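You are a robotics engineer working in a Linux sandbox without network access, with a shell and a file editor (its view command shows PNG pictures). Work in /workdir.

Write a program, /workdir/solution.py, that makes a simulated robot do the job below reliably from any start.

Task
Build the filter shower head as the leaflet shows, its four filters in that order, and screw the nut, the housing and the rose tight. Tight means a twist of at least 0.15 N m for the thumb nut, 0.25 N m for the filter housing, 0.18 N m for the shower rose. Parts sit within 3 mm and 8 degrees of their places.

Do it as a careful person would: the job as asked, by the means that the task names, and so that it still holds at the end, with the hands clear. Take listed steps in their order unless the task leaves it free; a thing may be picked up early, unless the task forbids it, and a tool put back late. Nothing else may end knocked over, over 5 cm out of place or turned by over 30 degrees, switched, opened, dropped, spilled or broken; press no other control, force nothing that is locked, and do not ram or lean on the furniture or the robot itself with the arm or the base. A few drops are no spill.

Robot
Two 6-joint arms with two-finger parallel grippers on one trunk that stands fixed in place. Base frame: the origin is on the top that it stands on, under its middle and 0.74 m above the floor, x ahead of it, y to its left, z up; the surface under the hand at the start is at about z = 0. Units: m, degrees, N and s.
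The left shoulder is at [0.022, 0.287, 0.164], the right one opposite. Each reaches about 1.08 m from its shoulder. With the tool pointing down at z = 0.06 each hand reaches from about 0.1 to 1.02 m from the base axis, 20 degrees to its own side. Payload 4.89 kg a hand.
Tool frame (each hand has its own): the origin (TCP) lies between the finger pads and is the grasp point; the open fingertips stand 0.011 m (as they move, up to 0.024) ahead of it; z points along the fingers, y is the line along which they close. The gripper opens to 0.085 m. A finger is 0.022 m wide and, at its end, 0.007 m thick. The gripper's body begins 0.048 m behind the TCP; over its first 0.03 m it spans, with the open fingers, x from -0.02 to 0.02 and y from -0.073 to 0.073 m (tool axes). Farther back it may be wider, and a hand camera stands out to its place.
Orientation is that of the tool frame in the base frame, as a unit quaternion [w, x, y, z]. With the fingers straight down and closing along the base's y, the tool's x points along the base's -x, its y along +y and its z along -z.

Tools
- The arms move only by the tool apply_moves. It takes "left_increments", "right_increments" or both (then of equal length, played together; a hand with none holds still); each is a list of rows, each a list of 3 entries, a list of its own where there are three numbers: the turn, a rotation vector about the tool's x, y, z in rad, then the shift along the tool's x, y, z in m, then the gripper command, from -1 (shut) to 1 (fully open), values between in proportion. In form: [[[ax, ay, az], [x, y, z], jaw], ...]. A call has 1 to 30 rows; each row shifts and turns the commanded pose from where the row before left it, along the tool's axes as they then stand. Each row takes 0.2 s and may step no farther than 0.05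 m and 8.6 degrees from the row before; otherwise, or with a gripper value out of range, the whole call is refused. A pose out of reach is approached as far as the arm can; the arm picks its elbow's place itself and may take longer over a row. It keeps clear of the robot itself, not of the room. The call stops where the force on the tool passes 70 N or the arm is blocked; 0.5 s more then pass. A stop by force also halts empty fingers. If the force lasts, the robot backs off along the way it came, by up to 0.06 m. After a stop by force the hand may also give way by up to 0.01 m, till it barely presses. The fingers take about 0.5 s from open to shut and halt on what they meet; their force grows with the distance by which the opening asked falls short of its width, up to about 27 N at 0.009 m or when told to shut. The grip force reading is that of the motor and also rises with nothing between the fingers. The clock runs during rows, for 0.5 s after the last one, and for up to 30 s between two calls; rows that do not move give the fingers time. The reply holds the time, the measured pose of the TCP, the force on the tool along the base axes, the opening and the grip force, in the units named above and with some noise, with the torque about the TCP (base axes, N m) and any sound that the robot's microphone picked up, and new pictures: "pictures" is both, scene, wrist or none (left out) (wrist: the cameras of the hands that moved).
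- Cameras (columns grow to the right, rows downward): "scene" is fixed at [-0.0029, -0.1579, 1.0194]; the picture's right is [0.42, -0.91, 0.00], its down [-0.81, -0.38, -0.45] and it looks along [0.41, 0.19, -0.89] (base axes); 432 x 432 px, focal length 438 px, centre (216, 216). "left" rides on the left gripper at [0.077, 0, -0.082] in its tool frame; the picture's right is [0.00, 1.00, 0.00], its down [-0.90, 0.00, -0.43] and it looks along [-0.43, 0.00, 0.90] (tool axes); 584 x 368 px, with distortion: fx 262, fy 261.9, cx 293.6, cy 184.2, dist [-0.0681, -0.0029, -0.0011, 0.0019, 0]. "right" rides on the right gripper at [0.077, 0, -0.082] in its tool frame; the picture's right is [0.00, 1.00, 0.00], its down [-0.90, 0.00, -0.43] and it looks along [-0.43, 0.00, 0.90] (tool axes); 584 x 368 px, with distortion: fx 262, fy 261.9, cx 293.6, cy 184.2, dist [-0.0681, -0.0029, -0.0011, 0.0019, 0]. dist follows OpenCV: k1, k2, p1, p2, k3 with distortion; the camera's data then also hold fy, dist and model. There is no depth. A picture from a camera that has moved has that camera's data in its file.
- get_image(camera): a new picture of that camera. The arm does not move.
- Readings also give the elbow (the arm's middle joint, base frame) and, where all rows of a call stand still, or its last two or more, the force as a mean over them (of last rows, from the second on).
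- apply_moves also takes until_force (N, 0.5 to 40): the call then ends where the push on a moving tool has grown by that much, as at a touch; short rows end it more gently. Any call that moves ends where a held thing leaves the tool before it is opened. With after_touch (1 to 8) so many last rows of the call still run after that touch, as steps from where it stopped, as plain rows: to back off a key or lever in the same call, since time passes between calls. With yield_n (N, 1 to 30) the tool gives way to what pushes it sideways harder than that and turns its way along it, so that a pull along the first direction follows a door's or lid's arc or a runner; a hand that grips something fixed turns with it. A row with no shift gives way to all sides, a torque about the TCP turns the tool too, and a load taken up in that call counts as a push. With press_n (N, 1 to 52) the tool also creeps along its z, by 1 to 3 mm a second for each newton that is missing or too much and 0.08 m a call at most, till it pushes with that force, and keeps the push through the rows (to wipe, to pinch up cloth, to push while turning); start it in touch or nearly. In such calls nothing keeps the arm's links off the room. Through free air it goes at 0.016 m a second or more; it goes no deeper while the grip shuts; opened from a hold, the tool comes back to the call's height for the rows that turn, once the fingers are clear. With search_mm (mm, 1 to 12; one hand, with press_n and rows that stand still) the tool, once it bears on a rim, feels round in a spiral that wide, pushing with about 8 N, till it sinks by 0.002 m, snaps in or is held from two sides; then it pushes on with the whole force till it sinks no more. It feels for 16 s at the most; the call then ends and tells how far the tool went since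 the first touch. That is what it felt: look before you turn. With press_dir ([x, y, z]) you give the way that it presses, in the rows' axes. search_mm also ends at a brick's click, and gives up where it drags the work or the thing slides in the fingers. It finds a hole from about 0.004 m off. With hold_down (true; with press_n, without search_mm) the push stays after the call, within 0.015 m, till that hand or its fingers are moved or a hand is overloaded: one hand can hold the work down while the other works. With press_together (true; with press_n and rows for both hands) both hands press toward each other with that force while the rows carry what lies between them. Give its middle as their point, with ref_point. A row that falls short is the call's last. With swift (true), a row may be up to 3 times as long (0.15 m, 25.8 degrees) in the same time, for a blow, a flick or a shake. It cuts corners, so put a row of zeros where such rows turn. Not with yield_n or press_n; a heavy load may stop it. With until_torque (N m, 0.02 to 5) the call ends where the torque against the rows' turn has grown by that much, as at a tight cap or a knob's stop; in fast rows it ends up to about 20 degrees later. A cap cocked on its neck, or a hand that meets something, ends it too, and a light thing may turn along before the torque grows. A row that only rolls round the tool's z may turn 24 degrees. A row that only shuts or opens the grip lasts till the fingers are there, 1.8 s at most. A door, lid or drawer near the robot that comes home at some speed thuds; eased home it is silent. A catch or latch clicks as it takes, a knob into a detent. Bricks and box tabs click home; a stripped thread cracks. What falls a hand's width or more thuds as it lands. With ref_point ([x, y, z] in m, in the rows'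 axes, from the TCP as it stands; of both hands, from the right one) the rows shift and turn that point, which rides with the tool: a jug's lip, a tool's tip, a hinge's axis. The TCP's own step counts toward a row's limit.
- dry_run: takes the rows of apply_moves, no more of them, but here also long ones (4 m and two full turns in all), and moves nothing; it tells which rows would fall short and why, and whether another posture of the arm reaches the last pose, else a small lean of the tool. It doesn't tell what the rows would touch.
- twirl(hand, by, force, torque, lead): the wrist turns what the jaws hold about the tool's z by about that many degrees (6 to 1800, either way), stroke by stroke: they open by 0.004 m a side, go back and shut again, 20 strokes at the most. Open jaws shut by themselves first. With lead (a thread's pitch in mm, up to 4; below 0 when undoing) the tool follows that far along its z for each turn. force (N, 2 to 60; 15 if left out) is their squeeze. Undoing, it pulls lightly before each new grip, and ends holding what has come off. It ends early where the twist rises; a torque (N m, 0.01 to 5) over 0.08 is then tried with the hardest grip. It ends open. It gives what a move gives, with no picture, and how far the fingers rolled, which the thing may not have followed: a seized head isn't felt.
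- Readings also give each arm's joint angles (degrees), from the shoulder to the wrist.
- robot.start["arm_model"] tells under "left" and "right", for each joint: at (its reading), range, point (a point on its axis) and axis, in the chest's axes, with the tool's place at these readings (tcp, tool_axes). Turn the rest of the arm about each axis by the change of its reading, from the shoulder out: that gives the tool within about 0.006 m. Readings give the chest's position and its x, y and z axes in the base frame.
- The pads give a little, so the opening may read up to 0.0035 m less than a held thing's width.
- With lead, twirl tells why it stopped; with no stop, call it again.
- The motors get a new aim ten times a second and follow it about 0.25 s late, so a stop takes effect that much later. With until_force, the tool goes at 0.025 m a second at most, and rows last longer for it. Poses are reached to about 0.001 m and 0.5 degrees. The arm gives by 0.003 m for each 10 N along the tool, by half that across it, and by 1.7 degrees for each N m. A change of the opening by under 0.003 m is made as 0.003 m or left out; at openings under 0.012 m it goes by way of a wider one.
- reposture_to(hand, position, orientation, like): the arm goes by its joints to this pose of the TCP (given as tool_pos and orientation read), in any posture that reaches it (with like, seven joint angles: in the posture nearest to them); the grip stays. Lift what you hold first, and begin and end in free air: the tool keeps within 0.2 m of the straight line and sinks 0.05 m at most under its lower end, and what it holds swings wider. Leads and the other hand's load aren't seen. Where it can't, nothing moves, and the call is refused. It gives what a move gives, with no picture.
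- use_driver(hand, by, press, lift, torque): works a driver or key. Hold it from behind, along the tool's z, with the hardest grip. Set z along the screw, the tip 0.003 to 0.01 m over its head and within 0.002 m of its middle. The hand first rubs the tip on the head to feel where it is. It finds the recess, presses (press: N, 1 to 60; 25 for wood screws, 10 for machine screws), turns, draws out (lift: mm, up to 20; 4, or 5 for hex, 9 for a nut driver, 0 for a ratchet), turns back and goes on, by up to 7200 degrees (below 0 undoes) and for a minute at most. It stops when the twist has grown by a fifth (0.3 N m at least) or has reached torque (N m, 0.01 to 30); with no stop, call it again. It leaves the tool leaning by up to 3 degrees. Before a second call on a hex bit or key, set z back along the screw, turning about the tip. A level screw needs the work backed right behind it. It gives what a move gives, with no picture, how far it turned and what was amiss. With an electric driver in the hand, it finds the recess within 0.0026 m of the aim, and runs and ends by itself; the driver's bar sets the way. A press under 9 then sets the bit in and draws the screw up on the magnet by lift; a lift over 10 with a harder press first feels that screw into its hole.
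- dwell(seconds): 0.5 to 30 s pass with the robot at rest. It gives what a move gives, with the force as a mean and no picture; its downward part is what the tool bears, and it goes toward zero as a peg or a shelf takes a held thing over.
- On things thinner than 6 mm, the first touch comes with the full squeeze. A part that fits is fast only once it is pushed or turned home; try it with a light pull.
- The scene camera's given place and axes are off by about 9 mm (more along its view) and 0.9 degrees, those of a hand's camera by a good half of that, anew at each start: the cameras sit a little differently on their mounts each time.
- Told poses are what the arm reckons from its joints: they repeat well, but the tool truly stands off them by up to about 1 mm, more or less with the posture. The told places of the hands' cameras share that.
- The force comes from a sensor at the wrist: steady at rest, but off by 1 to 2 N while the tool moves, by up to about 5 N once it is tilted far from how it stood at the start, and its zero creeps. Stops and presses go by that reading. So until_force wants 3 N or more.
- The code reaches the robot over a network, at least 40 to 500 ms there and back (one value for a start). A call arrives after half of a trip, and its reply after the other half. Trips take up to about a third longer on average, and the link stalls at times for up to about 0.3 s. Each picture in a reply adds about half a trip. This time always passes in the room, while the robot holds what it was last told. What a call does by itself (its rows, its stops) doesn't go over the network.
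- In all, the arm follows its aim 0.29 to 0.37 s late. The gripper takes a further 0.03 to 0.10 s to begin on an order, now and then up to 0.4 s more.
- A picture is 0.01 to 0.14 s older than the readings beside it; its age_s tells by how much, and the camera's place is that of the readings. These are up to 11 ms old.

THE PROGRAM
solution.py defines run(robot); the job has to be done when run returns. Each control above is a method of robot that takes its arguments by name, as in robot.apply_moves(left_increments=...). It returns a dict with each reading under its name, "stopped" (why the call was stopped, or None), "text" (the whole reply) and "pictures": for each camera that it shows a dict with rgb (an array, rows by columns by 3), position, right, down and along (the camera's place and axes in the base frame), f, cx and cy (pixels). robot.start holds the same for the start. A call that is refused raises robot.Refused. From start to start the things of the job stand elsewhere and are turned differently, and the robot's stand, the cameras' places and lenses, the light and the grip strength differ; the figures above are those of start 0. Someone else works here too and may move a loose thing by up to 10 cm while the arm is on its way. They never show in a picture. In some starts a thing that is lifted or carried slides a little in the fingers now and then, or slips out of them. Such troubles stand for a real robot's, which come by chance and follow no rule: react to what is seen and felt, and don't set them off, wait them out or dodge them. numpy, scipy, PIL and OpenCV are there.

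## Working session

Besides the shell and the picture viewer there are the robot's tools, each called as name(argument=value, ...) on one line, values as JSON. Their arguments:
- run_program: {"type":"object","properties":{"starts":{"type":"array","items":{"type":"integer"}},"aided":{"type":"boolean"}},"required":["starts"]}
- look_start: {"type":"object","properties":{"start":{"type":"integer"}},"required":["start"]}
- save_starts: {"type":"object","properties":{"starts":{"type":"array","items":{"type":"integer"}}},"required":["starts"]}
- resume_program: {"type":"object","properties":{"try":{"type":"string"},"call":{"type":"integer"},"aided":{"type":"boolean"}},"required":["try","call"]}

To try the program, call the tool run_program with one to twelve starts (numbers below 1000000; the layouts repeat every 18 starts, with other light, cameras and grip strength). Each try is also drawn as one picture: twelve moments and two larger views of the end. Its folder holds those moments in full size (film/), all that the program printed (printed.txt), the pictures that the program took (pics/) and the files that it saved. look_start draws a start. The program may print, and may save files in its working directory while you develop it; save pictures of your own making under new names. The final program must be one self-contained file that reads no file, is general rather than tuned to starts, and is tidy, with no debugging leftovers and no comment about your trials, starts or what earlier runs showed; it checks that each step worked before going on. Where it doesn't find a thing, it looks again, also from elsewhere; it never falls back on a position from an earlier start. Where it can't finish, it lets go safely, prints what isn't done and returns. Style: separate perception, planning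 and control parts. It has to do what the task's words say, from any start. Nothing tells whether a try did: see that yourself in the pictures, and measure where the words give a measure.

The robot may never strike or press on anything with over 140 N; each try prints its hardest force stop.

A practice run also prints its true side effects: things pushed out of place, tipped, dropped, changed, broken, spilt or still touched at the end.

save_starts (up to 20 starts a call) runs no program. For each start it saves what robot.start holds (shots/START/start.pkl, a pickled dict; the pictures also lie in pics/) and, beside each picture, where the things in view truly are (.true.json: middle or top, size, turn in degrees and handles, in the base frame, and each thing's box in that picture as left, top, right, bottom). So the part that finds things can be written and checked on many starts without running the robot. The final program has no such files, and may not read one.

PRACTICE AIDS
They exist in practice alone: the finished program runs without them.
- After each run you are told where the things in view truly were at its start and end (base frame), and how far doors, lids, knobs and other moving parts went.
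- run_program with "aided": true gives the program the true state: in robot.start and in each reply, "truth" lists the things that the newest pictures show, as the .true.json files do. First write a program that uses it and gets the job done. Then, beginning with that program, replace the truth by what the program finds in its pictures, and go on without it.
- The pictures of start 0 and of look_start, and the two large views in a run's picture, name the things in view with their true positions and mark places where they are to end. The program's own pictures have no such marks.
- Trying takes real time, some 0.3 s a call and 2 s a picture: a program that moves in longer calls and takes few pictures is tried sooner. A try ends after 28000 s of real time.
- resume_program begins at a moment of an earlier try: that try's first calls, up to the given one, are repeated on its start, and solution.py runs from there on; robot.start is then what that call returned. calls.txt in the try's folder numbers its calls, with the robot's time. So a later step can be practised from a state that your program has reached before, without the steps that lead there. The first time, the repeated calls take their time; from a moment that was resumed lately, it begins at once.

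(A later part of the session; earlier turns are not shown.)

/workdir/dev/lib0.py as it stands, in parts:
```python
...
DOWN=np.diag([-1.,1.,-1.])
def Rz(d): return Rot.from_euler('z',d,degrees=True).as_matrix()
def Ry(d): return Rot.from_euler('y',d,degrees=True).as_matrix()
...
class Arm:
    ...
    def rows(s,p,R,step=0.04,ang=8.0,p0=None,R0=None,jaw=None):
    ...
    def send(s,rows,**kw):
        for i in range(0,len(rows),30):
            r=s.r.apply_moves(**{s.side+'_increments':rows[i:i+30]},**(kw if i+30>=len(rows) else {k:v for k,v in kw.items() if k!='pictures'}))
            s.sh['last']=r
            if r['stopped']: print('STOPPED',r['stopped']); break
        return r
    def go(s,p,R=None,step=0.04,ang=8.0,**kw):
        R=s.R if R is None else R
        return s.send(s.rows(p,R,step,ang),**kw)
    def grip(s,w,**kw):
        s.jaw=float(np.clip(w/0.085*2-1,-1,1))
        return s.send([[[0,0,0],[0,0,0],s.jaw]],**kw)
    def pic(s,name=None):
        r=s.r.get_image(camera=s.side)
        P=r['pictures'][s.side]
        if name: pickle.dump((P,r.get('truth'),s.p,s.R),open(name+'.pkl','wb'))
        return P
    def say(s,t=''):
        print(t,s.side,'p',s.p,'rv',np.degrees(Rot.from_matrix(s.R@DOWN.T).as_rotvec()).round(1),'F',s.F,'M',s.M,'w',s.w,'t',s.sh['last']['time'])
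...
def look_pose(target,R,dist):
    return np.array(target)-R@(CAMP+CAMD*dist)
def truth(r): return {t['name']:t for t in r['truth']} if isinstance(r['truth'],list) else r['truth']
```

run_program(starts=[0], aided=true)

```text
start 0: the program ran to its end; ended at 23 s after 22 calls; force stops 0; side effects: none; picture: runs/002_start0/film.png
truly, at the start (base frame, m): sealing ring middle [0.295, 0.08, 0.023], turned -90.0 degrees; strainer middle [0.405, 0.119, 0.016], turned -13.0 degrees; fleece filter middle [0.399, 0.204, 0.02], turned 95.0 degrees; zinc filter middle [0.441, -0.073, 0.02], turned 170.0 degrees; carbon filter middle [0.295, 0.209, 0.02], turned 116.0 degrees; ceramic filter middle [0.502, 0.242, 0.02], turned 54.0 degrees; washer middle [0.295, -0.275, 0.023], turned -90.0 degrees; thumb nut middle [0.342, -0.217, 0.018], turned 5.0 degrees; filter housing middle [0.452, -0.249, 0.039], turned 21.0 degrees; shower rose middle [0.465, -0.354, 0.033], turned 40.0 degrees; shower head leaflet middle [0.651, -0.108, 0.133], turned -89.0 degrees; filter base middle [0.325, -0.06, 0.088], turned -90.0 degrees; shower parts board middle [0.375, -0.06, 0.012], turned -90.0 degrees
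truly, at the end (base frame, m): sealing ring middle [0.295, 0.08, 0.023], turned -90.0 degrees; strainer middle [0.405, 0.119, 0.016], turned -13.0 degrees; fleece filter middle [0.399, 0.204, 0.02], turned 95.0 degrees; zinc filter middle [0.441, -0.073, 0.02], turned 170.0 degrees; carbon filter middle [0.295, 0.209, 0.02], turned 116.0 degrees; ceramic filter middle [0.502, 0.242, 0.02], turned 54.0 degrees; washer middle [0.295, -0.275, 0.023], turned -90.0 degrees; thumb nut middle [0.342, -0.217, 0.018], turned 5.0 degrees; filter housing middle [0.452, -0.249, 0.039], turned 21.0 degrees; shower rose middle [0.465, -0.354, 0.033], turned 40.0 degrees; shower head leaflet middle [0.651, -0.108, 0.133], turned -89.0 degrees; shower parts board middle [0.375, -0.06, 0.012], turned -90.0 degrees; filter base middle [0.325, -0.06, 0.088], turned -90.0 degrees
'size': [0.032, 0.032, 0.004], 'yaw': -90.0, 'tilt': 0, 'foot_top_z': [0.021, 0.025]}, {'name': 'thumb nut', 'centre': [0.342, -0.217, 0.018], 'size': [0.028, 0.028, 0.011], 'yaw': 5.0, 'tilt': 0, 'foot_top_z': [0.012, 0.023]}, {'name': 'filter housing', 'centre': [0.452, -0.249, 0.039], 'size': [0.054, 0.054, 0.115], 'yaw': 21.0, 'tilt': 90, 'foot_top_z': [0.012, 0.066]}, {'name': 'shower rose', 'centre': [0.465, -0.354, 0.033], 'size': [0.058, 0.058, 0.042], 'yaw': 40.0, 'tilt': 0, 'foot_top_z': [0.012, 0.054]}, {'name': 'shower head leaflet', 'centre': [0.651, -0.108, 0.133], 'size': 
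 left p [0.3994 0.3495 0.3293] rv [-0.2 -0.1  0.1] F [-0.2 -0.1  0.2] M [ 0.03 -0.04 -0.01] w 0.0852 t 2.1
 right p [ 0.6529 -0.2383  0.2834] rv [ -0.1 -19.8   0. ] F [-0.5 -0.4 -0.7] M [ 0.05 -0.11  0.04] w 0.0852 t 4.0
 right p [ 0.653 -0.107  0.283] rv [ -0.2 -20.    0. ] F [-0.2 -1.1 -0.6] M [ 0.17 -0.07  0.07] w 0.0852 t 5.8
 right p [0.6528 0.0217 0.2843] rv [  0.1 -19.9  -0.2] F [-0.9 -0.9 -0.6] M [ 0.13 -0.14  0.05] w 0.0852 t 7.7
 right p [ 0.6033 -0.2388  0.2143] rv [  0.2 -20.    0. ] F [-0.3 -0.1 -0.5] M [ 0.01 -0.04  0.01] w 0.0852 t 11.1
 right p [ 0.6032 -0.1072  0.2138] rv [ -0.1 -19.9   0. ] F [ 0.  -0.8 -0.3] M [ 0.12 -0.03  0.04] w 0.0852 t 12.9
 right p [0.6029 0.0218 0.2141] rv [ -0.1 -19.9   0. ] F [-0.5 -0.8 -0.3] M [ 0.13 -0.07  0.04] w 0.0852 t 14.7
 right p [ 0.5565 -0.238   0.1509] rv [  0.  -20.3   0.2] F [-0.8 -0.4 -0.4] M [ 0.06 -0.1   0.03] w 0.0852 t 18.1
 right p [ 0.5557 -0.1077  0.1486] rv [ -0.1 -19.8   0. ] F [-0.5 -0.9 -0.2] M [ 0.12 -0.07  0.05] w 0.0852 t 19.9
 right p [0.5561 0.0221 0.1505] rv [ -0.1 -20.2  -0.1] F [-0.7 -0.5 -0.4] M [ 0.08 -0.11  0.04] w 0.0852 t 21.7
time: 22.9
left_tool_pos: [0.3998, 0.3494, 0.3294]
left_orientation: [0.0, -0.001, 1.0, -0.001]
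left_force: [-0.2, -0.1, 0.2]
left_moment: [0.03, -0.04, 0.0]
left_opening: 0.0852
left_gripper_force: 0.0
left_joint angles: [-11.0, -23.8, 0.0, 111.0, 87.2, 90.0, -10.8]
left_elbow: [-0.107, 0.3801, 0.5531]
right_tool_pos: [0.5559, 0.0219, 0.1705]
right_orientation: [0.175, 0.001, 0.984, 0.0]
right_force: [-0.2, -0.9, -1.1]
right_moment: [0.12, -0.08, 0.03]
right_opening: 0.0852
right_gripper_force: 0.0
right_joint angles: [34.2, 21.0, 0.0, 98.4, 136.3, 101.2, 32.6]
right_elbow: [0.182, -0.3291, 0.561]
right joints allow a turn about the tool's z of: [140.0, -200.0]
chest position: [-0.0002, -0.0002, 0.1638]
chest axes: [[1.0, 0.0, 0.0], [0.0, 1.0, 0.0], [0.0, 0.0, 1.0]]
```

```bash
cd /workdir; ls runs/002_start0 runs/002_start0/pics; cat runs/002_start0/calls.txt | head -30; python3 -c "
import pickle,cv2,numpy as np
ims=[pickle.load(open(f'runs/002_start0/leaf{k}.pkl','rb'))[0]['rgb'][::-1,::-1,::-1] for k in range(9)]
cv2.imwrite('v/a.png',np.vstack([np.hstack(ims[i*3:i*3+3][::-1]) for i in range(3)]))
"
```

```text
runs/002_start0:
calls.txt
film
film.png
leaf0.pkl
leaf1.pkl
leaf2.pkl
leaf3.pkl
leaf4.pkl
leaf5.pkl
leaf6.pkl
leaf7.pkl
leaf8.pkl
pics
printed.txt
solution.py

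runs/002_start0/pics:
000_left.json
000_left.png
000_right.json
000_right.png
000_scene.json
000_scene.png
003_right.json
003_right.png
006_right.json
006_right.png
008_right.json
008_right.png
012_right.json
012_right.png
014_right.json
014_right.png
016_right.json
016_right.png
020_right.json
020_right.png
022_right.json
022_right.png
024_right.json
024_right.png
1 2.1 s apply_moves
2 4.0 s apply_moves
3 4.2 s get_image
4 5.8 s apply_moves
5 6.0 s get_image
6 7.7 s apply_moves
7 7.8 s get_image
8 8.9 s apply_moves
9 11.1 s apply_moves
10 11.2 s get_image
11 12.9 s apply_moves
12 13.0 s get_image
13 14.7 s apply_moves
14 14.8 s get_image
15 15.9 s apply_moves
16 18.1 s apply_moves
17 18.2 s get_image
18 19.9 s apply_moves
19 20.1 s get_image
20 21.7 s apply_moves
21 21.9 s get_image
22 22.9 s apply_moves
```

View /workdir/v/a.png

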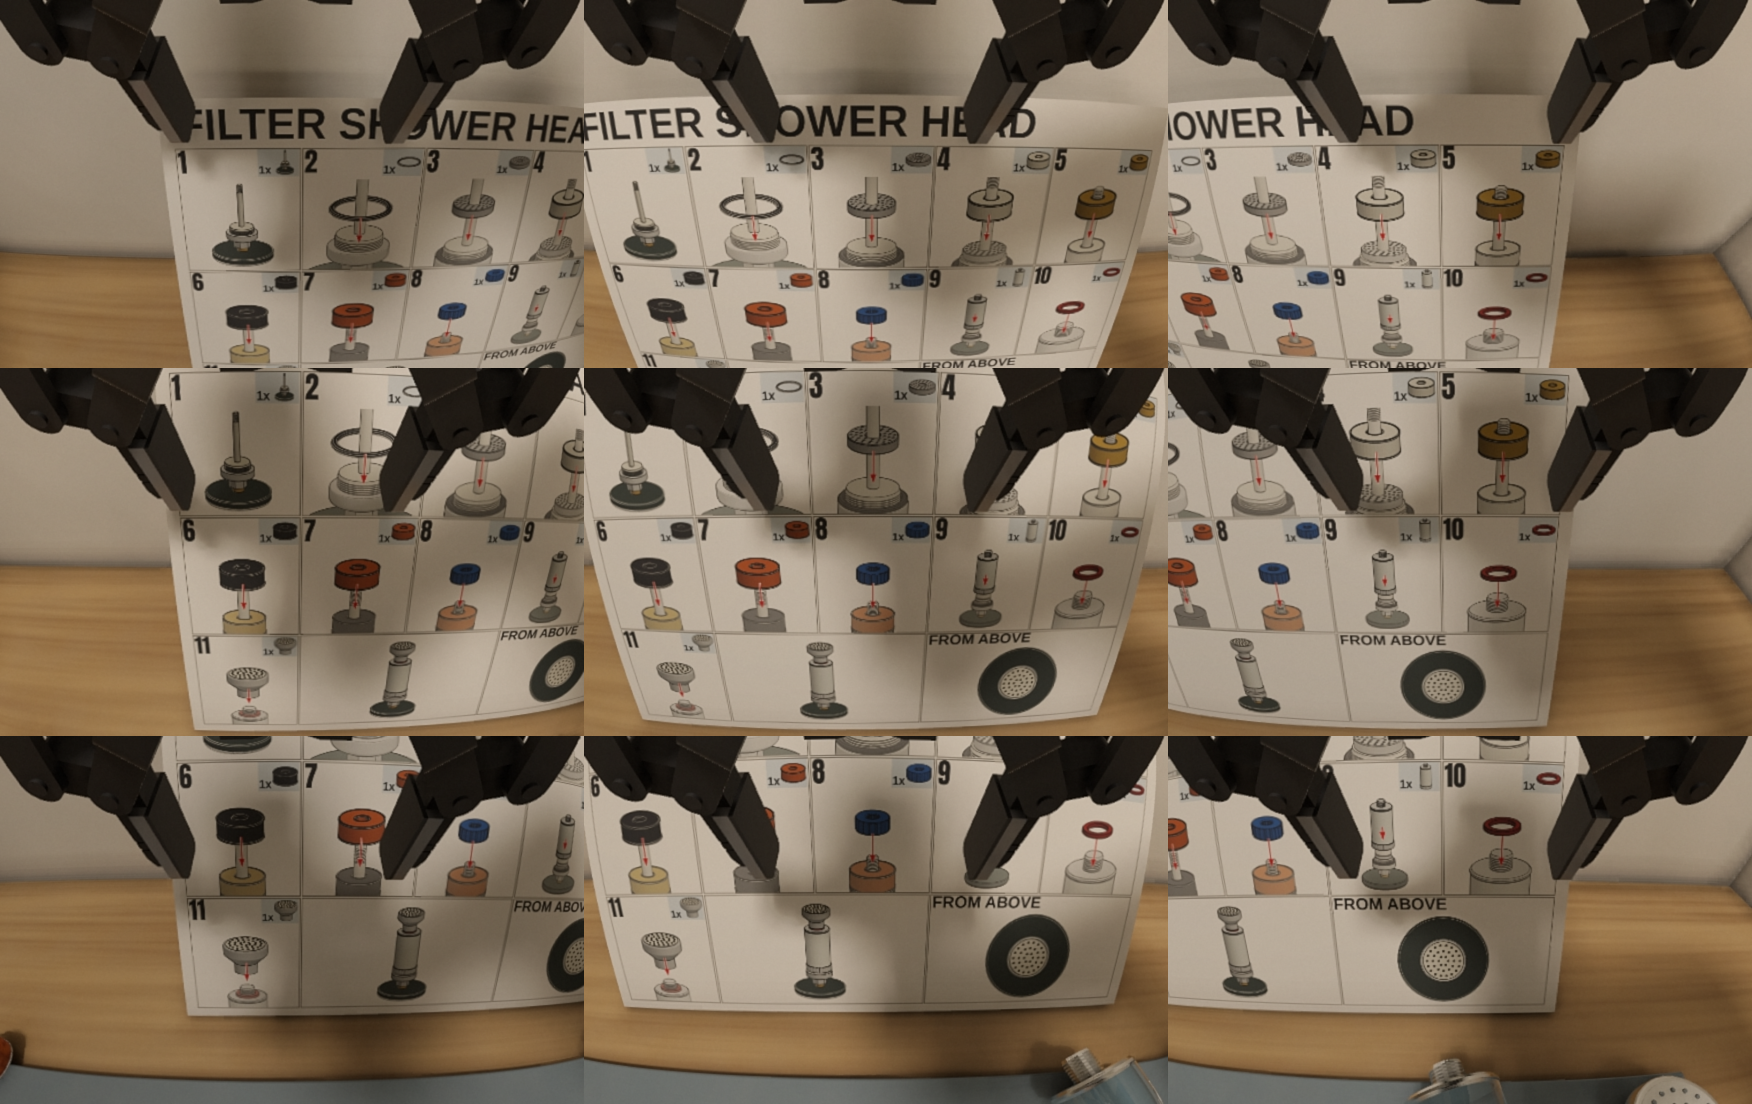

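```bash
cd /workdir; cat > dev/e2.py <<'EOF'
def run(robot):
    sh={'last':robot.start}
    L=Arm(robot,'left',sh); A=Arm(robot,'right',sh)
    T=truth(robot.start)
    C={k:np.array(v['centre']) for k,v in T.items()}
    # right hand: straight views
    A.go([0.42,-0.3,0.25],DOWN)
    for n,h in (('shower rose',0.085),('filter housing',0.10),('washer',0.05),('thumb nut',0.05)):
        c=C[n]
        A.go([c[0]+0.0,c[1],0.15],DOWN); A.go([c[0]+0.02,c[1],h],DOWN); A.say(n); A.pic(n.split()[-1]); A.go([c[0]+0.0,c[1],0.15],DOWN)
    A.go([0.33,-0.2,0.22],DOWN)
    A.go([0.345,-0.06,0.20],DOWN); A.pic('basetop')
    # side views of the base: camera beyond, looking along +y
    A.go([0.33,-0.25,0.24],DOWN)
    for k,(tilt,z,d) in enumerate(((50,0.15,0.16),(50,0.09,0.18),(62,0.12,0.2))):
        R=Rz(90)@Ry(-tilt)@DOWN
        p=look_pose([0.325,-0.06,z],R,d)
        print(p, robot.dry_run(right_increments=A.rows(p,R,1,100))['text'][:300] if k==0 else '')
    R=Rz(-90)@Ry(60)@DOWN
    A.go([0.325,-0.25,0.24],Rz(-90)@DOWN); A.say()
    A.go([0.325,-0.25,0.24],R); A.say(); print(A.q)
    for k,(tilt,z,d) in enumerate(((70,0.14,0.15),(75,0.08,0.16),(85,0.08,0.19))):
        R=Rz(-90)@Ry(tilt)@DOWN
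        p=look_pose([0.325,-0.06,z],R,d)
        p[2]=max(p[2],0.10)
        A.go(p,R); A.say('side'); A.pic(f'baseside{k}')
    A.go([0.325,-0.25,0.24],Rz(-90)@Ry(60)@DOWN)
    A.go([0.4,-0.35,0.3],DOWN)
    L.go([0.40,0.2,0.25],DOWN)
    for n,h in (('sealing ring',0.055),('strainer',0.05),('fleece filter',0.055),('carbon filter',0.055),('ceramic filter',0.055),('zinc filter',0.055)):
        c=C[n]
        z=0.12 if n[0]!='z' else 0.2
        L.go([L.p[0],L.p[1],z]); L.go([c[0]+0.0,c[1],z],DOWN)
        if n[0]=='z': L.go([c[0]+0.04,c[1],0.1],DOWN)
        else: L.go([c[0]+0.02,c[1],h],DOWN)
        L.say(n); L.pic(n.split()[0])
EOF
cat dev/lib0.py dev/e2.py > solution.py
```

```text
(no output)
```

run_program(starts=[0], aided=true)

```text
start 0: the program ran to its end; ended at 68 s after 57 calls; force stops 0; side effects: none; picture: runs/003_start0/film.png
truly, at the start (base frame, m): sealing ring middle [0.295, 0.08, 0.023], turned -90.0 degrees; strainer middle [0.405, 0.119, 0.016], turned -13.0 degrees; fleece filter middle [0.399, 0.204, 0.02], turned 95.0 degrees; zinc filter middle [0.441, -0.073, 0.02], turned 170.0 degrees; carbon filter middle [0.295, 0.209, 0.02], turned 116.0 degrees; ceramic filter middle [0.502, 0.242, 0.02], turned 54.0 degrees; washer middle [0.295, -0.275, 0.023], turned -90.0 degrees; thumb nut middle [0.342, -0.217, 0.018], turned 5.0 degrees; filter housing middle [0.452, -0.249, 0.039], turned 21.0 degrees; shower rose middle [0.465, -0.354, 0.033], turned 40.0 degrees; shower head leaflet middle [0.651, -0.108, 0.133], turned -89.0 degrees; filter base middle [0.325, -0.06, 0.088], turned -90.0 degrees; shower parts board middle [0.375, -0.06, 0.012], turned -90.0 degrees
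truly, at the end (base frame, m): sealing ring middle [0.295, 0.08, 0.023], turned -90.0 degrees; strainer middle [0.405, 0.119, 0.016], turned -13.0 degrees; fleece filter middle [0.399, 0.204, 0.02], turned 95.0 degrees; zinc filter middle [0.441, -0.073, 0.02], turned 170.0 degrees; carbon filter middle [0.295, 0.209, 0.02], turned 116.0 degrees; ceramic filter middle [0.502, 0.242, 0.02], turned 54.0 degrees; washer middle [0.295, -0.275, 0.023], turned -90.0 degrees; thumb nut middle [0.342, -0.217, 0.018], turned 5.0 degrees; filter housing middle [0.452, -0.249, 0.039], turned 21.0 degrees; shower rose middle [0.465, -0.354, 0.033], turned 40.0 degrees; shower parts board middle [0.375, -0.06, 0.012], turned -90.0 degrees; shower head leaflet middle [0.651, -0.108, 0.133], turned -89.0 degrees; filter base middle [0.325, -0.06, 0.088], turned -90.0 degrees
shower rose right p [ 0.4849 -0.3545  0.0851] rv [-0.2  0.   0. ] F [0.2 0.3 0. ] M [-0.05  0.03  0.01] w 0.0852 t 4.3
filter housing right p [ 0.473  -0.2494  0.1003] rv [ 0.2  0.2 -0.1] F [-0.4 -0.4 -0.2] M [ 0.03 -0.05 -0.01] w 0.0852 t 8.3
washer right p [ 0.3149 -0.276   0.0508] rv [-0.3  0.3 -0.1] F [ 0.4  0.2 -0.4] M [-0.04  0.06 -0.01] w 0.0852 t 12.8
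thumb nut right p [ 0.3617 -0.2165  0.0513] rv [-0.2 -0.1 -0.1] F [-0.1 -0.6  0. ] M [ 0.08 -0.01  0.01] w 0.0852 t 17.0
[ 0.325  -0.1026  0.1964] every row is in reach
[ 0.325  -0.1219  0.1414] 
[ 0.325  -0.1512  0.1583] 
 right p [ 0.3254 -0.2496  0.2398] rv [ -0.1  -0.  -90.2] F [ 0.7  0.2 -0.2] M [-0.02  0.11 -0.01] w 0.0852 t 26.7
 right p [ 0.3252 -0.2503  0.24  ] rv [ 46.5  46.5 -81. ] F [-1.8  1.1  0.2] M [-0.15 -0.16 -0.16] w 0.0852 t 29.1
[-38.3, -30.6, 0.0, 134.6, 57.2, 47.4, 32.5]
side right p [ 0.324  -0.1137  0.147 ] rv [ 54.2  54.6 -77.5] F [-2.   0.9  0.5] M [-0.16 -0.13 -0.19] w 0.0852 t 30.9
side right p [ 0.325  -0.123   0.1003] rv [ 58.2  58.2 -75.4] F [-2.5  1.1  0.7] M [-0.21 -0.13 -0.25] w 0.0852 t 32.4
side right p [ 0.3256 -0.1488  0.0996] rv [ 65.6  65.2 -71.6] F [-1.7  1.3  0.5] M [-0.15 -0.05 -0.16] w 0.0852 t 33.8
sealing ring left p [0.3151 0.079  0.0551] rv [-0.3  0.  -0.5] F [-0.5 -0.3  0. ] M [ 0.03 -0.06  0.02] w 0.0852 t 45.6
strainer left p [0.4245 0.1197 0.0508] rv [0.5 0.  0.1] F [-0.5 -0.7 -0.1] M [ 0.08 -0.07  0.02] w 0.0852 t 49.6
fleece filter left p [0.419  0.2041 0.0551] rv [0.  0.5 0. ] F [-0.1 -0.3  0.4] M [0.04 0.   0.01] w 0.0852 t 53.6
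carbon filter left p [0.3141 0.21   0.0551] rv [0.5 0.3 0.1] F [-0.3 -0.1  0.4] M [ 0.02 -0.04  0.02] w 0.0852 t 57.8
ceramic filter left p [0.5216 0.2414 0.0558] rv [0.  0.  0.1] F [-0.2 -0.2  0.2] M [ 0.05 -0.03  0.01] w 0.0852 t 62.2
zinc filter left p [ 0.4816 -0.0725  0.0999] rv [-0.2  0.2  0.1] F [-0.6 -0.4  0.2] M [ 0.05 -0.09  0.  ] w 0.0852 t 68.1
```

```bash
cd /workdir; cat > dev/mont.py <<'EOF'
import sys,pickle,cv2,numpy as np,glob
# usage: mont.py out cols scale [crop x0,y0,x1,y1] files...
out,cols,sc=sys.argv[1],int(sys.argv[2]),float(sys.argv[3]); fs=sys.argv[4:]
crop=None
if ',' in fs[0]: crop=list(map(int,fs[0].split(','))); fs=fs[1:]
ims=[]
for f in fs:
    if f.endswith('.pkl'):
        P=pickle.load(open(f,'rb')); P=P[0] if isinstance(P,tuple) else P
        im=P['rgb'][:,:,::-1].copy()
    else: im=cv2.imread(f)
    if crop: im=im[crop[1]:crop[3],crop[0]:crop[2]]
    im=cv2.resize(im,None,fx=sc,fy=sc,interpolation=cv2.INTER_CUBIC if sc>1 else cv2.INTER_AREA)
    cv2.putText(im,'/'.join(f.split('/')[-3:]).replace('runs/','').replace('pics/','')[-36:],(3,12),0,0.4,(0,255,255),1)
    ims.append(im)
h=max(i.shape[0] for i in ims); w=max(i.shape[1] for i in ims)
rows=(len(ims)+cols-1)//cols
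M=np.zeros((rows*h,cols*w,3),np.uint8)
for k,i in enumerate(ims): M[k//cols*h:k//cols*h+i.shape[0],k%cols*w:k%cols*w+i.shape[1]]=i
cv2.imwrite(out,M)
EOF
R=runs/003_start0; python3 dev/mont.py v/a.png 3 1 $R/{rose,housing,washer,nut,basetop,sealing,strainer,fleece,carbon,ceramic,zinc}.pkl; python3 dev/mont.py v/b.png 3 2 150,0,440,368 $R/baseside*.pkl
```

```text
(no output)
```

View /workdir/v/a.png

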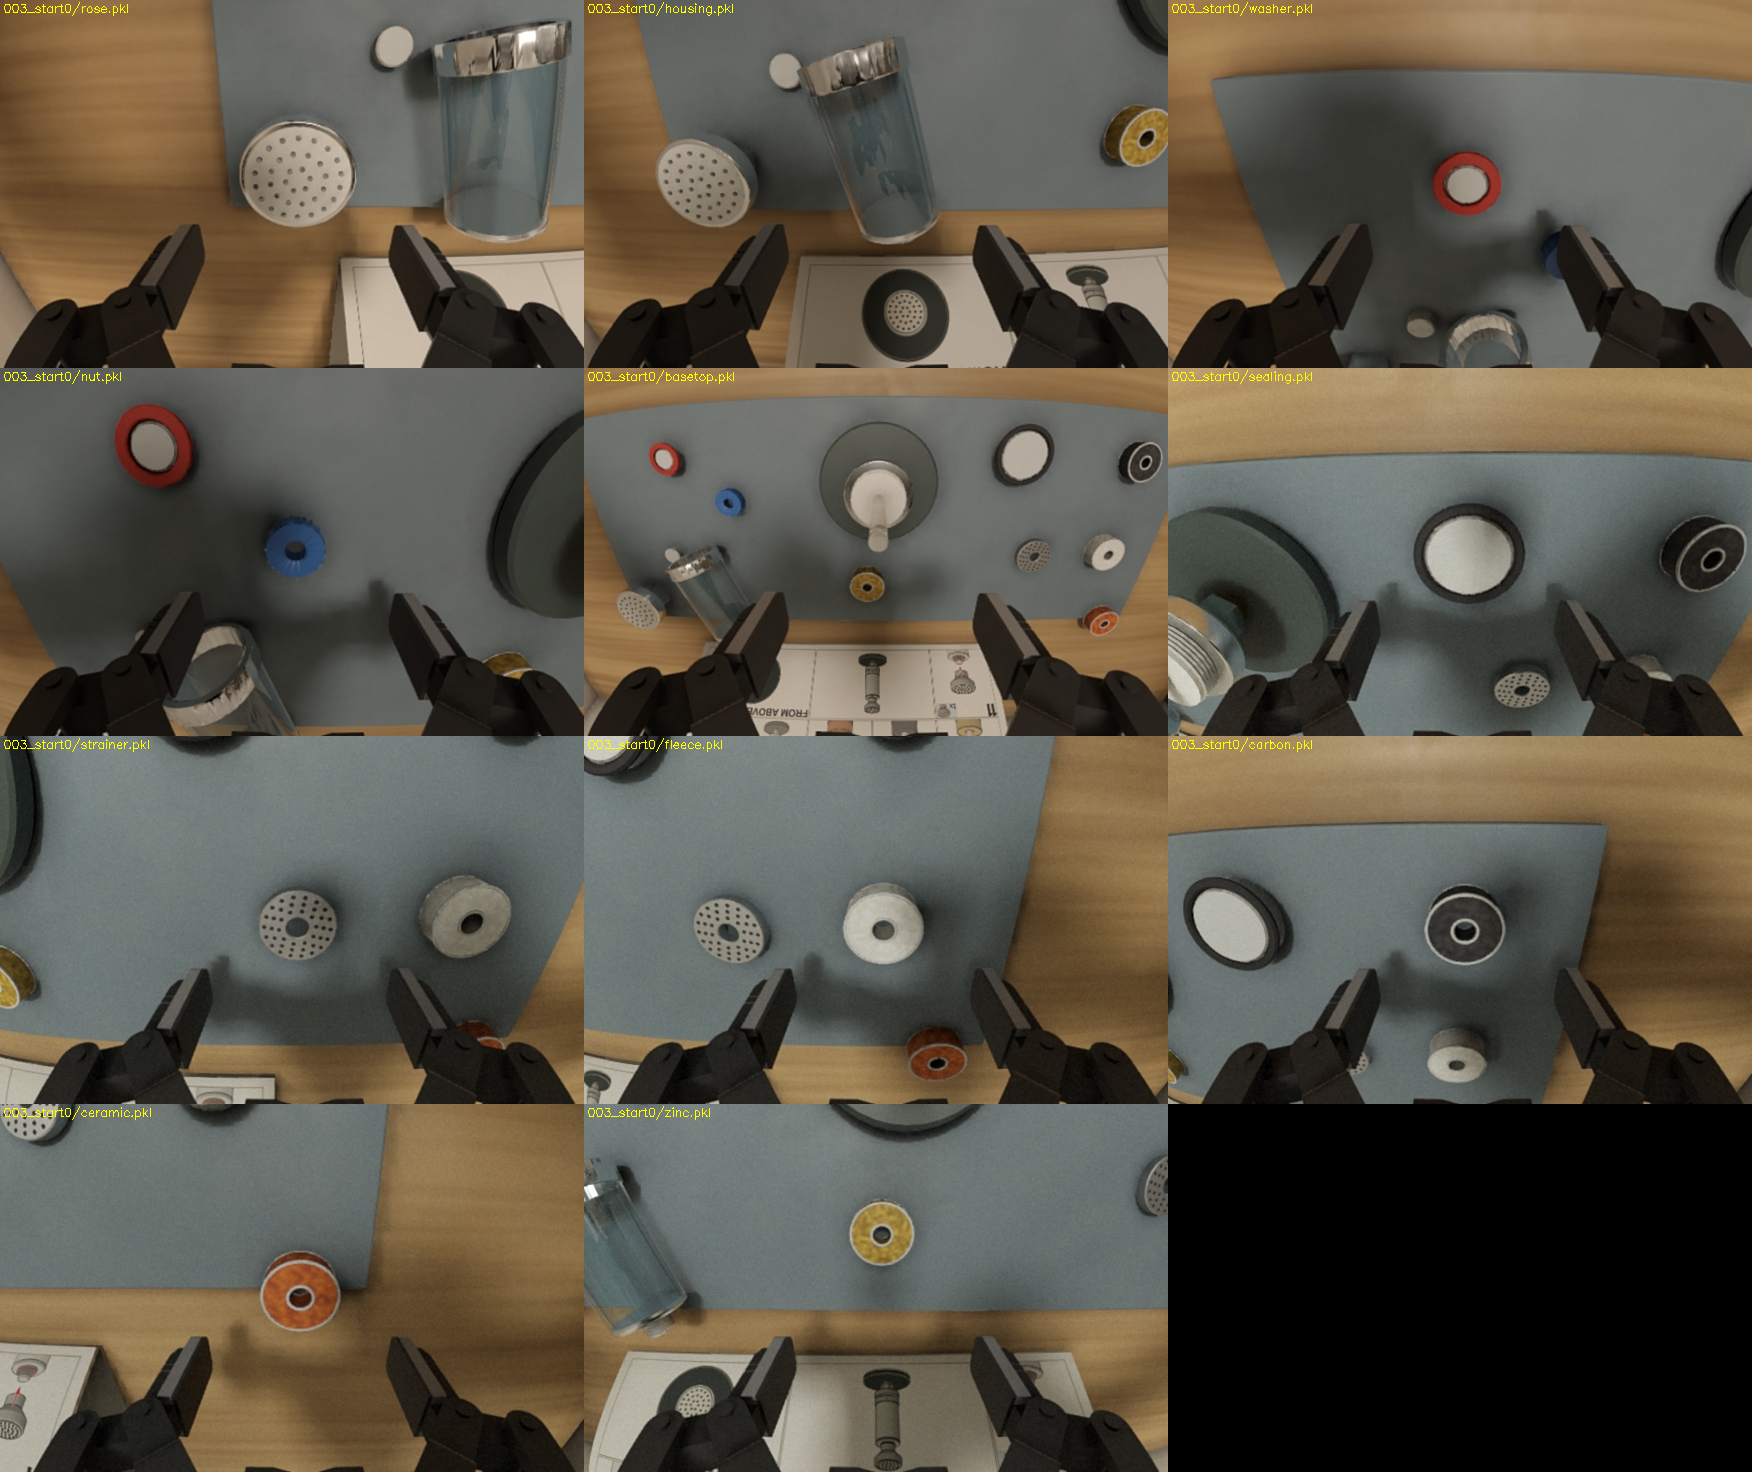

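View /workdir/v/b.png

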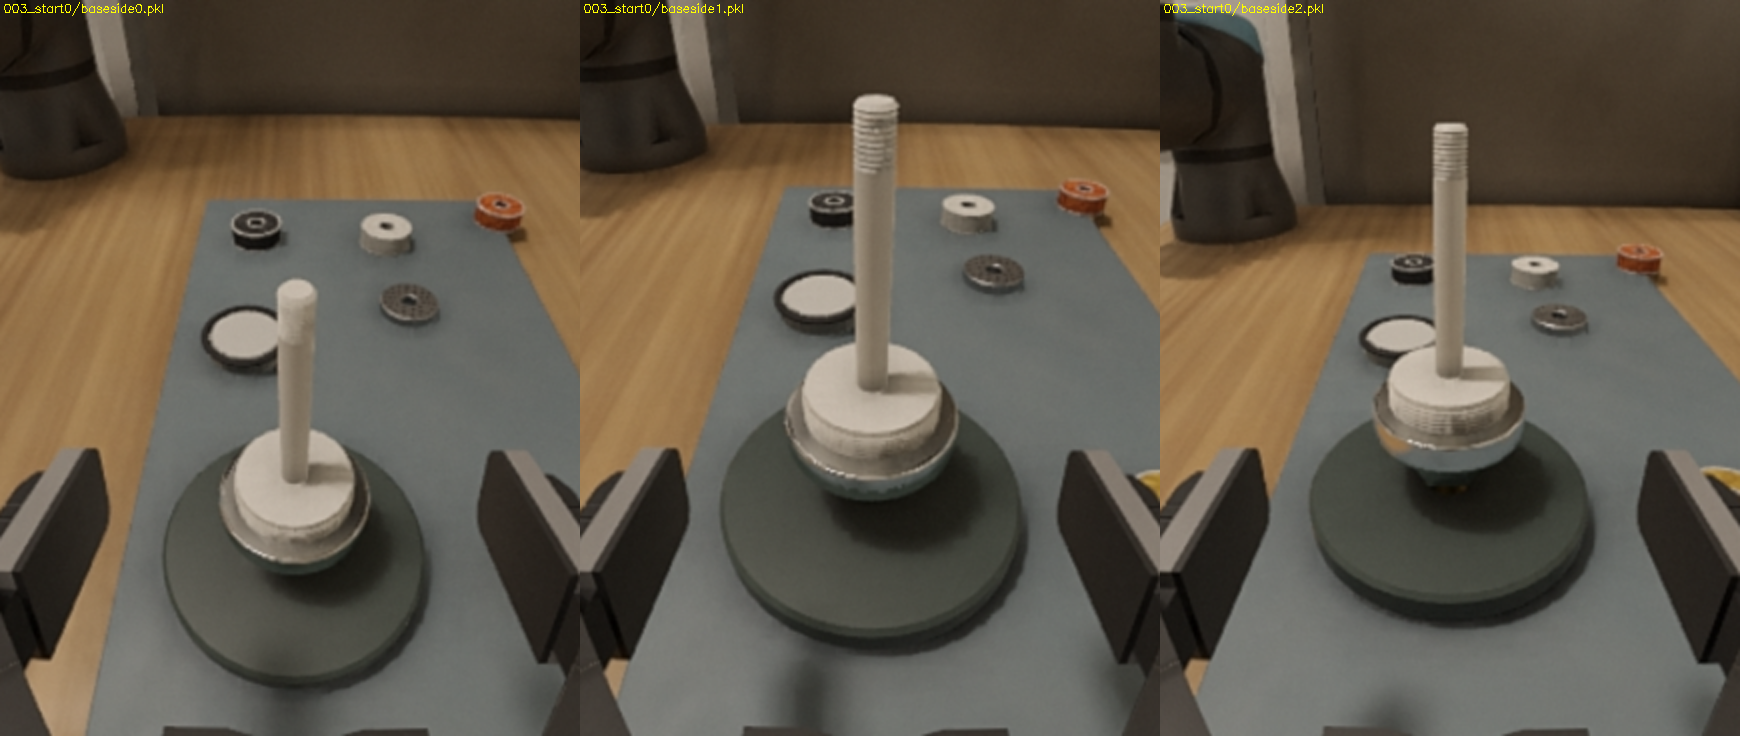

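```bash
cd /workdir; cat > dev/cam.py <<'EOF'
import numpy as np, cv2, pickle
np.set_printoptions(precision=4,suppress=True,linewidth=160)
def project(P,X):
    X=np.asarray(X,float); Rm=np.array([P['right'],P['down'],P['along']]); c=(X-P['position'])@Rm.T
    x=c[...,0]/c[...,2]; y=c[...,1]/c[...,2]
    k1,k2,p1,p2,k3=P.get('dist',[0]*5)
    r2=x*x+y*y; g=1+k1*r2+k2*r2**2+k3*r2**3
    xd=x*g+2*p1*x*y+p2*(r2+2*x*x); yd=y*g+p1*(r2+2*y*y)+2*p2*x*y
    return np.stack([P['f']*xd+P['cx'],P.get('fy',P['f'])*yd+P['cy']],-1)
def ray(P,uv):
    K=np.array([[P['f'],0,P['cx']],[0,P.get('fy',P['f']),P['cy']],[0,0,1]])
    n=cv2.undistortPoints(np.asarray(uv,float).reshape(-1,1,2),K,np.array(P.get('dist',[0]*5),float)).reshape(-1,2)
    return n[:,:1]*P['right']+n[:,1:]*P['down']+P['along']
def rect(P,o,u,v,us,vs):
    U,V=np.meshgrid(us,vs); X=np.array(o)+U[...,None]*np.array(u)+V[...,None]*np.array(v)
    m=project(P,X).astype(np.float32)
    return cv2.remap(P['rgb'][:,:,::-1].copy(),m[...,0],m[...,1],cv2.INTER_CUBIC)
def circ(c,r,n=90,ax=(0,0,1)):
    ax=np.array(ax,float); ax/=np.linalg.norm(ax); a=np.cross(ax,[0.3,0.5,0.81]); a/=np.linalg.norm(a); b=np.cross(ax,a)
    t=np.linspace(0,2*np.pi,n,endpoint=False)
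    return np.array(c)+r*(np.cos(t)[:,None]*a+np.sin(t)[:,None]*b)
def load(f):
    P=pickle.load(open(f,'rb')); return P[0] if isinstance(P,tuple) else P
def overlay(P,pts,sc=4,box=None):
    im=cv2.resize(P['rgb'][:,:,::-1].copy(),None,fx=sc,fy=sc,interpolation=cv2.INTER_CUBIC)
    for X in pts:
        for u in project(P,X): cv2.circle(im,(int((u[0]+.5)*sc),int((u[1]+.5)*sc)),1,(0,0,255),-1)
    if box: im=im[box[1]*sc:box[3]*sc,box[0]*sc:box[2]*sc]
    return im
EOF
cat > /tmp/m.py <<'EOF'
import sys; sys.path.insert(0,'dev')
from cam import *
ims=[]
for k in (1,2):
    P=load(f'runs/003_start0/baseside{k}.pkl')
    us=np.arange(-0.04,0.04,0.00015); vs=np.arange(0.175,0.02,-0.00015)
    im=rect(P,[0.325,-0.06,0],[1,0,0],[0,0,1],us,vs)
    for z in range(20,175,10):
        y=int((0.175-z/1000)/0.00015); cv2.line(im,(0,y),(30,y),(0,255,255)); cv2.putText(im,str(z),(32,y+4),0,0.4,(0,255,255))
    for x in range(-35,40,5):
        xx=int((x/1000+0.04)/0.00015); cv2.line(im,(xx,0),(xx,20),(0,255,255)); cv2.line(im,(xx,640),(xx,650),(0,255,255))
    ims.append(im)
cv2.imwrite('v/a.png',np.hstack(ims))
EOF
python3 /tmp/m.py
```

```text
(no output)
```

View /workdir/v/a.png

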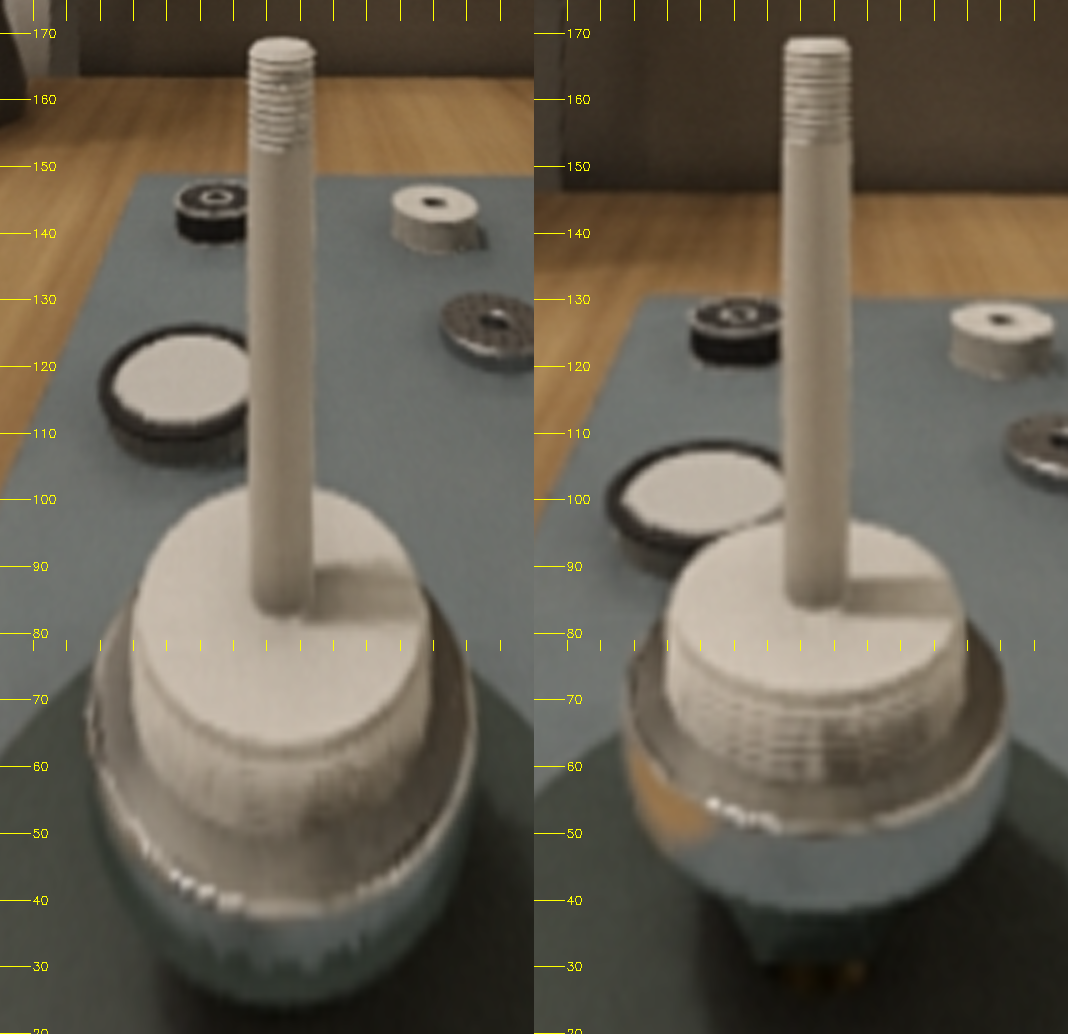

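```bash
cd /workdir; cat > dev/e3.py <<'EOF'
def run(robot):
    sh={'last':robot.start}
    L=Arm(robot,'left',sh); A=Arm(robot,'right',sh)
    T=truth(robot.start)
    C={k:np.array(v['centre']) for k,v in T.items()}
    A.go([0.40,-0.4,0.3],DOWN)
    L.go([0.42,0.03,0.25],DOWN); L.go([0.43,0.03,0.06],DOWN)
    # does a call start from the measured or from the commanded pose?
    for i in range(4):
        L.send([[[0,0,0],[0,0,0],1]]); L.say('still')
    for i in range(4):
        L.send([[[0,0,0],[0.0003,0,0],1]]); L.say('small')
    for w in (0.085,0.07,0.057,0.04,0.028,0.0):
        L.go([0.43,0.03,0.042],DOWN)
        L.grip(w); L.pic(f'fing{int(w*1000)}')
        r=L.go([0.43,0.03,0.015],DOWN,step=0.002,until_force=4); L.say(f'touch {w}')
        sh['last']=robot.dwell(seconds=0.5); L.say('   ')
    print(r['text'])
    L.go([0.43,0.03,0.08],DOWN); L.grip(0.075)
    c=C['sealing ring']
    R=Ry(30)@DOWN
    print('tool z',R[:,2],'tool x',R[:,0])
    L.go([c[0]+0.02,c[1],0.1],R)
    L.pic('ring0')
    g=np.array([c[0],c[1],0.023])
    p=g-R[:,2]*0.016+R[:,0]*0.0
    L.go(p+[0,0,0.03],R); L.go(p,R,step=0.01); L.say('ring'); L.pic('ring1')
    for k,w in enumerate((0.060,0.056,0.053)):
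        r=L.grip(w); L.say(); print(r['left_gripper_force']); L.pic(f'ring{k+2}')
    L.go(L.p+[0,0,0.03],R,step=0.005); L.say(); L.pic('ring5')
    r=robot.get_image(camera='left'); print([t for t in r['truth'] if 'ring' in t['name']])
EOF
cat dev/lib0.py dev/e3.py > solution.py
```

```text
(no output)
```

run_program(starts=[0], aided=true)

```text
start 0: the program ran to its end; ended at 62 s after 57 calls; force stops 0; side effects: none; picture: runs/004_start0/film.png
truly, at the start (base frame, m): sealing ring middle [0.295, 0.08, 0.023], turned -90.0 degrees; strainer middle [0.405, 0.119, 0.016], turned -13.0 degrees; fleece filter middle [0.399, 0.204, 0.02], turned 95.0 degrees; zinc filter middle [0.441, -0.073, 0.02], turned 170.0 degrees; carbon filter middle [0.295, 0.209, 0.02], turned 116.0 degrees; ceramic filter middle [0.502, 0.242, 0.02], turned 54.0 degrees; washer middle [0.295, -0.275, 0.023], turned -90.0 degrees; thumb nut middle [0.342, -0.217, 0.018], turned 5.0 degrees; filter housing middle [0.452, -0.249, 0.039], turned 21.0 degrees; shower rose middle [0.465, -0.354, 0.033], turned 40.0 degrees; shower head leaflet middle [0.651, -0.108, 0.133], turned -89.0 degrees; filter base middle [0.325, -0.06, 0.088], turned -90.0 degrees; shower parts board middle [0.375, -0.06, 0.012], turned -90.0 degrees
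truly, at the end (base frame, m): sealing ring middle [0.295, 0.08, 0.023], turned -90.0 degrees; strainer middle [0.405, 0.119, 0.016], turned -13.0 degrees; fleece filter middle [0.399, 0.204, 0.02], turned 95.0 degrees; zinc filter middle [0.441, -0.073, 0.02], turned 169.0 degrees; carbon filter middle [0.295, 0.209, 0.02], turned 116.0 degrees; ceramic filter middle [0.502, 0.242, 0.02], turned 54.0 degrees; washer middle [0.295, -0.275, 0.023], turned -90.0 degrees; thumb nut middle [0.342, -0.217, 0.018], turned 5.0 degrees; filter housing middle [0.447, -0.232, 0.039], turned 106.0 degrees; shower rose middle [0.465, -0.354, 0.033], turned 40.0 degrees; filter base middle [0.325, -0.06, 0.088], turned -90.0 degrees; shower parts board middle [0.375, -0.06, 0.012], turned -90.0 degrees; shower head leaflet middle [0.651, -0.108, 0.133], turned -89.0 degrees
ged by as much as was asked; the commanded pose now lies on the row's line, as far along as the tool got
touch 0.028 left p [0.4305 0.0297 0.0357] rv [ 0.   0.1 -0.5] F [-0.1 -0.3  0.5] M [ 0.06 -0.03  0.  ] w 0.0284 t 41.8
    left p [0.4305 0.0297 0.0357] rv [ 0.   0.1 -0.5] F [ 0.  -0.2  0.3] M [0.04 0.   0.  ] w 0.0284 t 42.9
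STOPPED stopped in row 6 (left hand): the force on the tool changed by as much as was asked; the commanded pose now lies on the row's line, as far along as the tool got
touch 0.0 left p [0.4296 0.0298 0.0356] rv [0.  0.1 0.1] F [-0.3 -0.4  0.3] M [ 0.06 -0.04  0.  ] w 0.0 t 47.5
    left p [0.4296 0.0298 0.0357] rv [0.  0.1 0.1] F [-0.5 -0.6  0.1] M [ 0.09 -0.08  0.01] w 0.0 t 48.7
time: 47.5
left_tool_pos: [0.4296, 0.0298, 0.0356]
left_orientation: [-0.001, -0.001, 1.0, 0.0]
left_force: [-0.3, -0.4, 0.3]
left_moment: [0.06, -0.04, 0.0]
left_opening: 0.0
left_gripper_force: 19.3
left_joint angles: [32.1, 20.7, 0.0, 115.6, 136.3, 90.0, 32.2]
left_elbow: [0.1841, 0.334, 0.5619]
right_tool_pos: [0.4002, -0.3989, 0.2999]
right_orientation: [0.0, 0.0, 1.0, 0.0]
right_force: [0.5, 0.0, -0.1]
right_moment: [0.02, 0.08, -0.01]
right_opening: 0.0852
right_gripper_force: 0.1
right_joint angles: [-19.7, -24.8, 0.0, 116.0, 91.1, 90.0, -19.6]
right_elbow: [-0.1059, -0.353, 0.55]
left joints allow a turn about the tool's z of: [200.0, -140.0]
chest position: [-0.0002, -0.0002, 0.1638]
chest axes: [[1.0, 0.0, 0.0], [0.0, 1.0, 0.0], [0.0, 0.0, 1.0]]
stopped in row 6 (left hand): the force on the tool changed by as much as was asked; the commanded pose now lies on the row's line, as far along as the tool got
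tool z [-0.5    0.    -0.866] tool x [-0.866  0.     0.5  ]
ring left p [0.3036 0.0799 0.037 ] rv [ 0.1 29.9  0.1] F [1.6 0.3 1.3] M [-0.02  0.07  0.  ] w 0.0748 t 55.9
 left p [0.3036 0.0799 0.0371] rv [ 0.1 29.9  0.1] F [1.4 0.4 1.4] M [-0.05  0.06  0.  ] w 0.06 t 57.3
0.1
 left p [0.3036 0.0799 0.0371] rv [ 0.1 29.9  0.1] F [1.4 0.3 1.3] M [-0.02  0.05  0.  ] w 0.0568 t 58.5
2.4
 left p [0.3036 0.0799 0.0372] rv [ 0.1 29.9  0.1] F [1.7 0.1 1.8] M [ 0.02  0.1  -0.02] w 0.0568 t 59.9
9.2
STOPPED stopped in row 4 (left hand): the held thing left the tool; the commanded pose is now the measured one
 left p [0.3033 0.0799 0.0516] rv [ 0.1 29.9  0.1] F [1.4 0.2 1.1] M [-0.01  0.08 -0.02] w 0.0528 t 61.3
[{'name': 'sealing ring', 'centre': [0.295, 0.08, 0.023], 'size': [0.057, 0.057, 0.004], 'yaw': -90.0, 'tilt': 0, 'foot_top_z': [0.021, 0.025]}]
```

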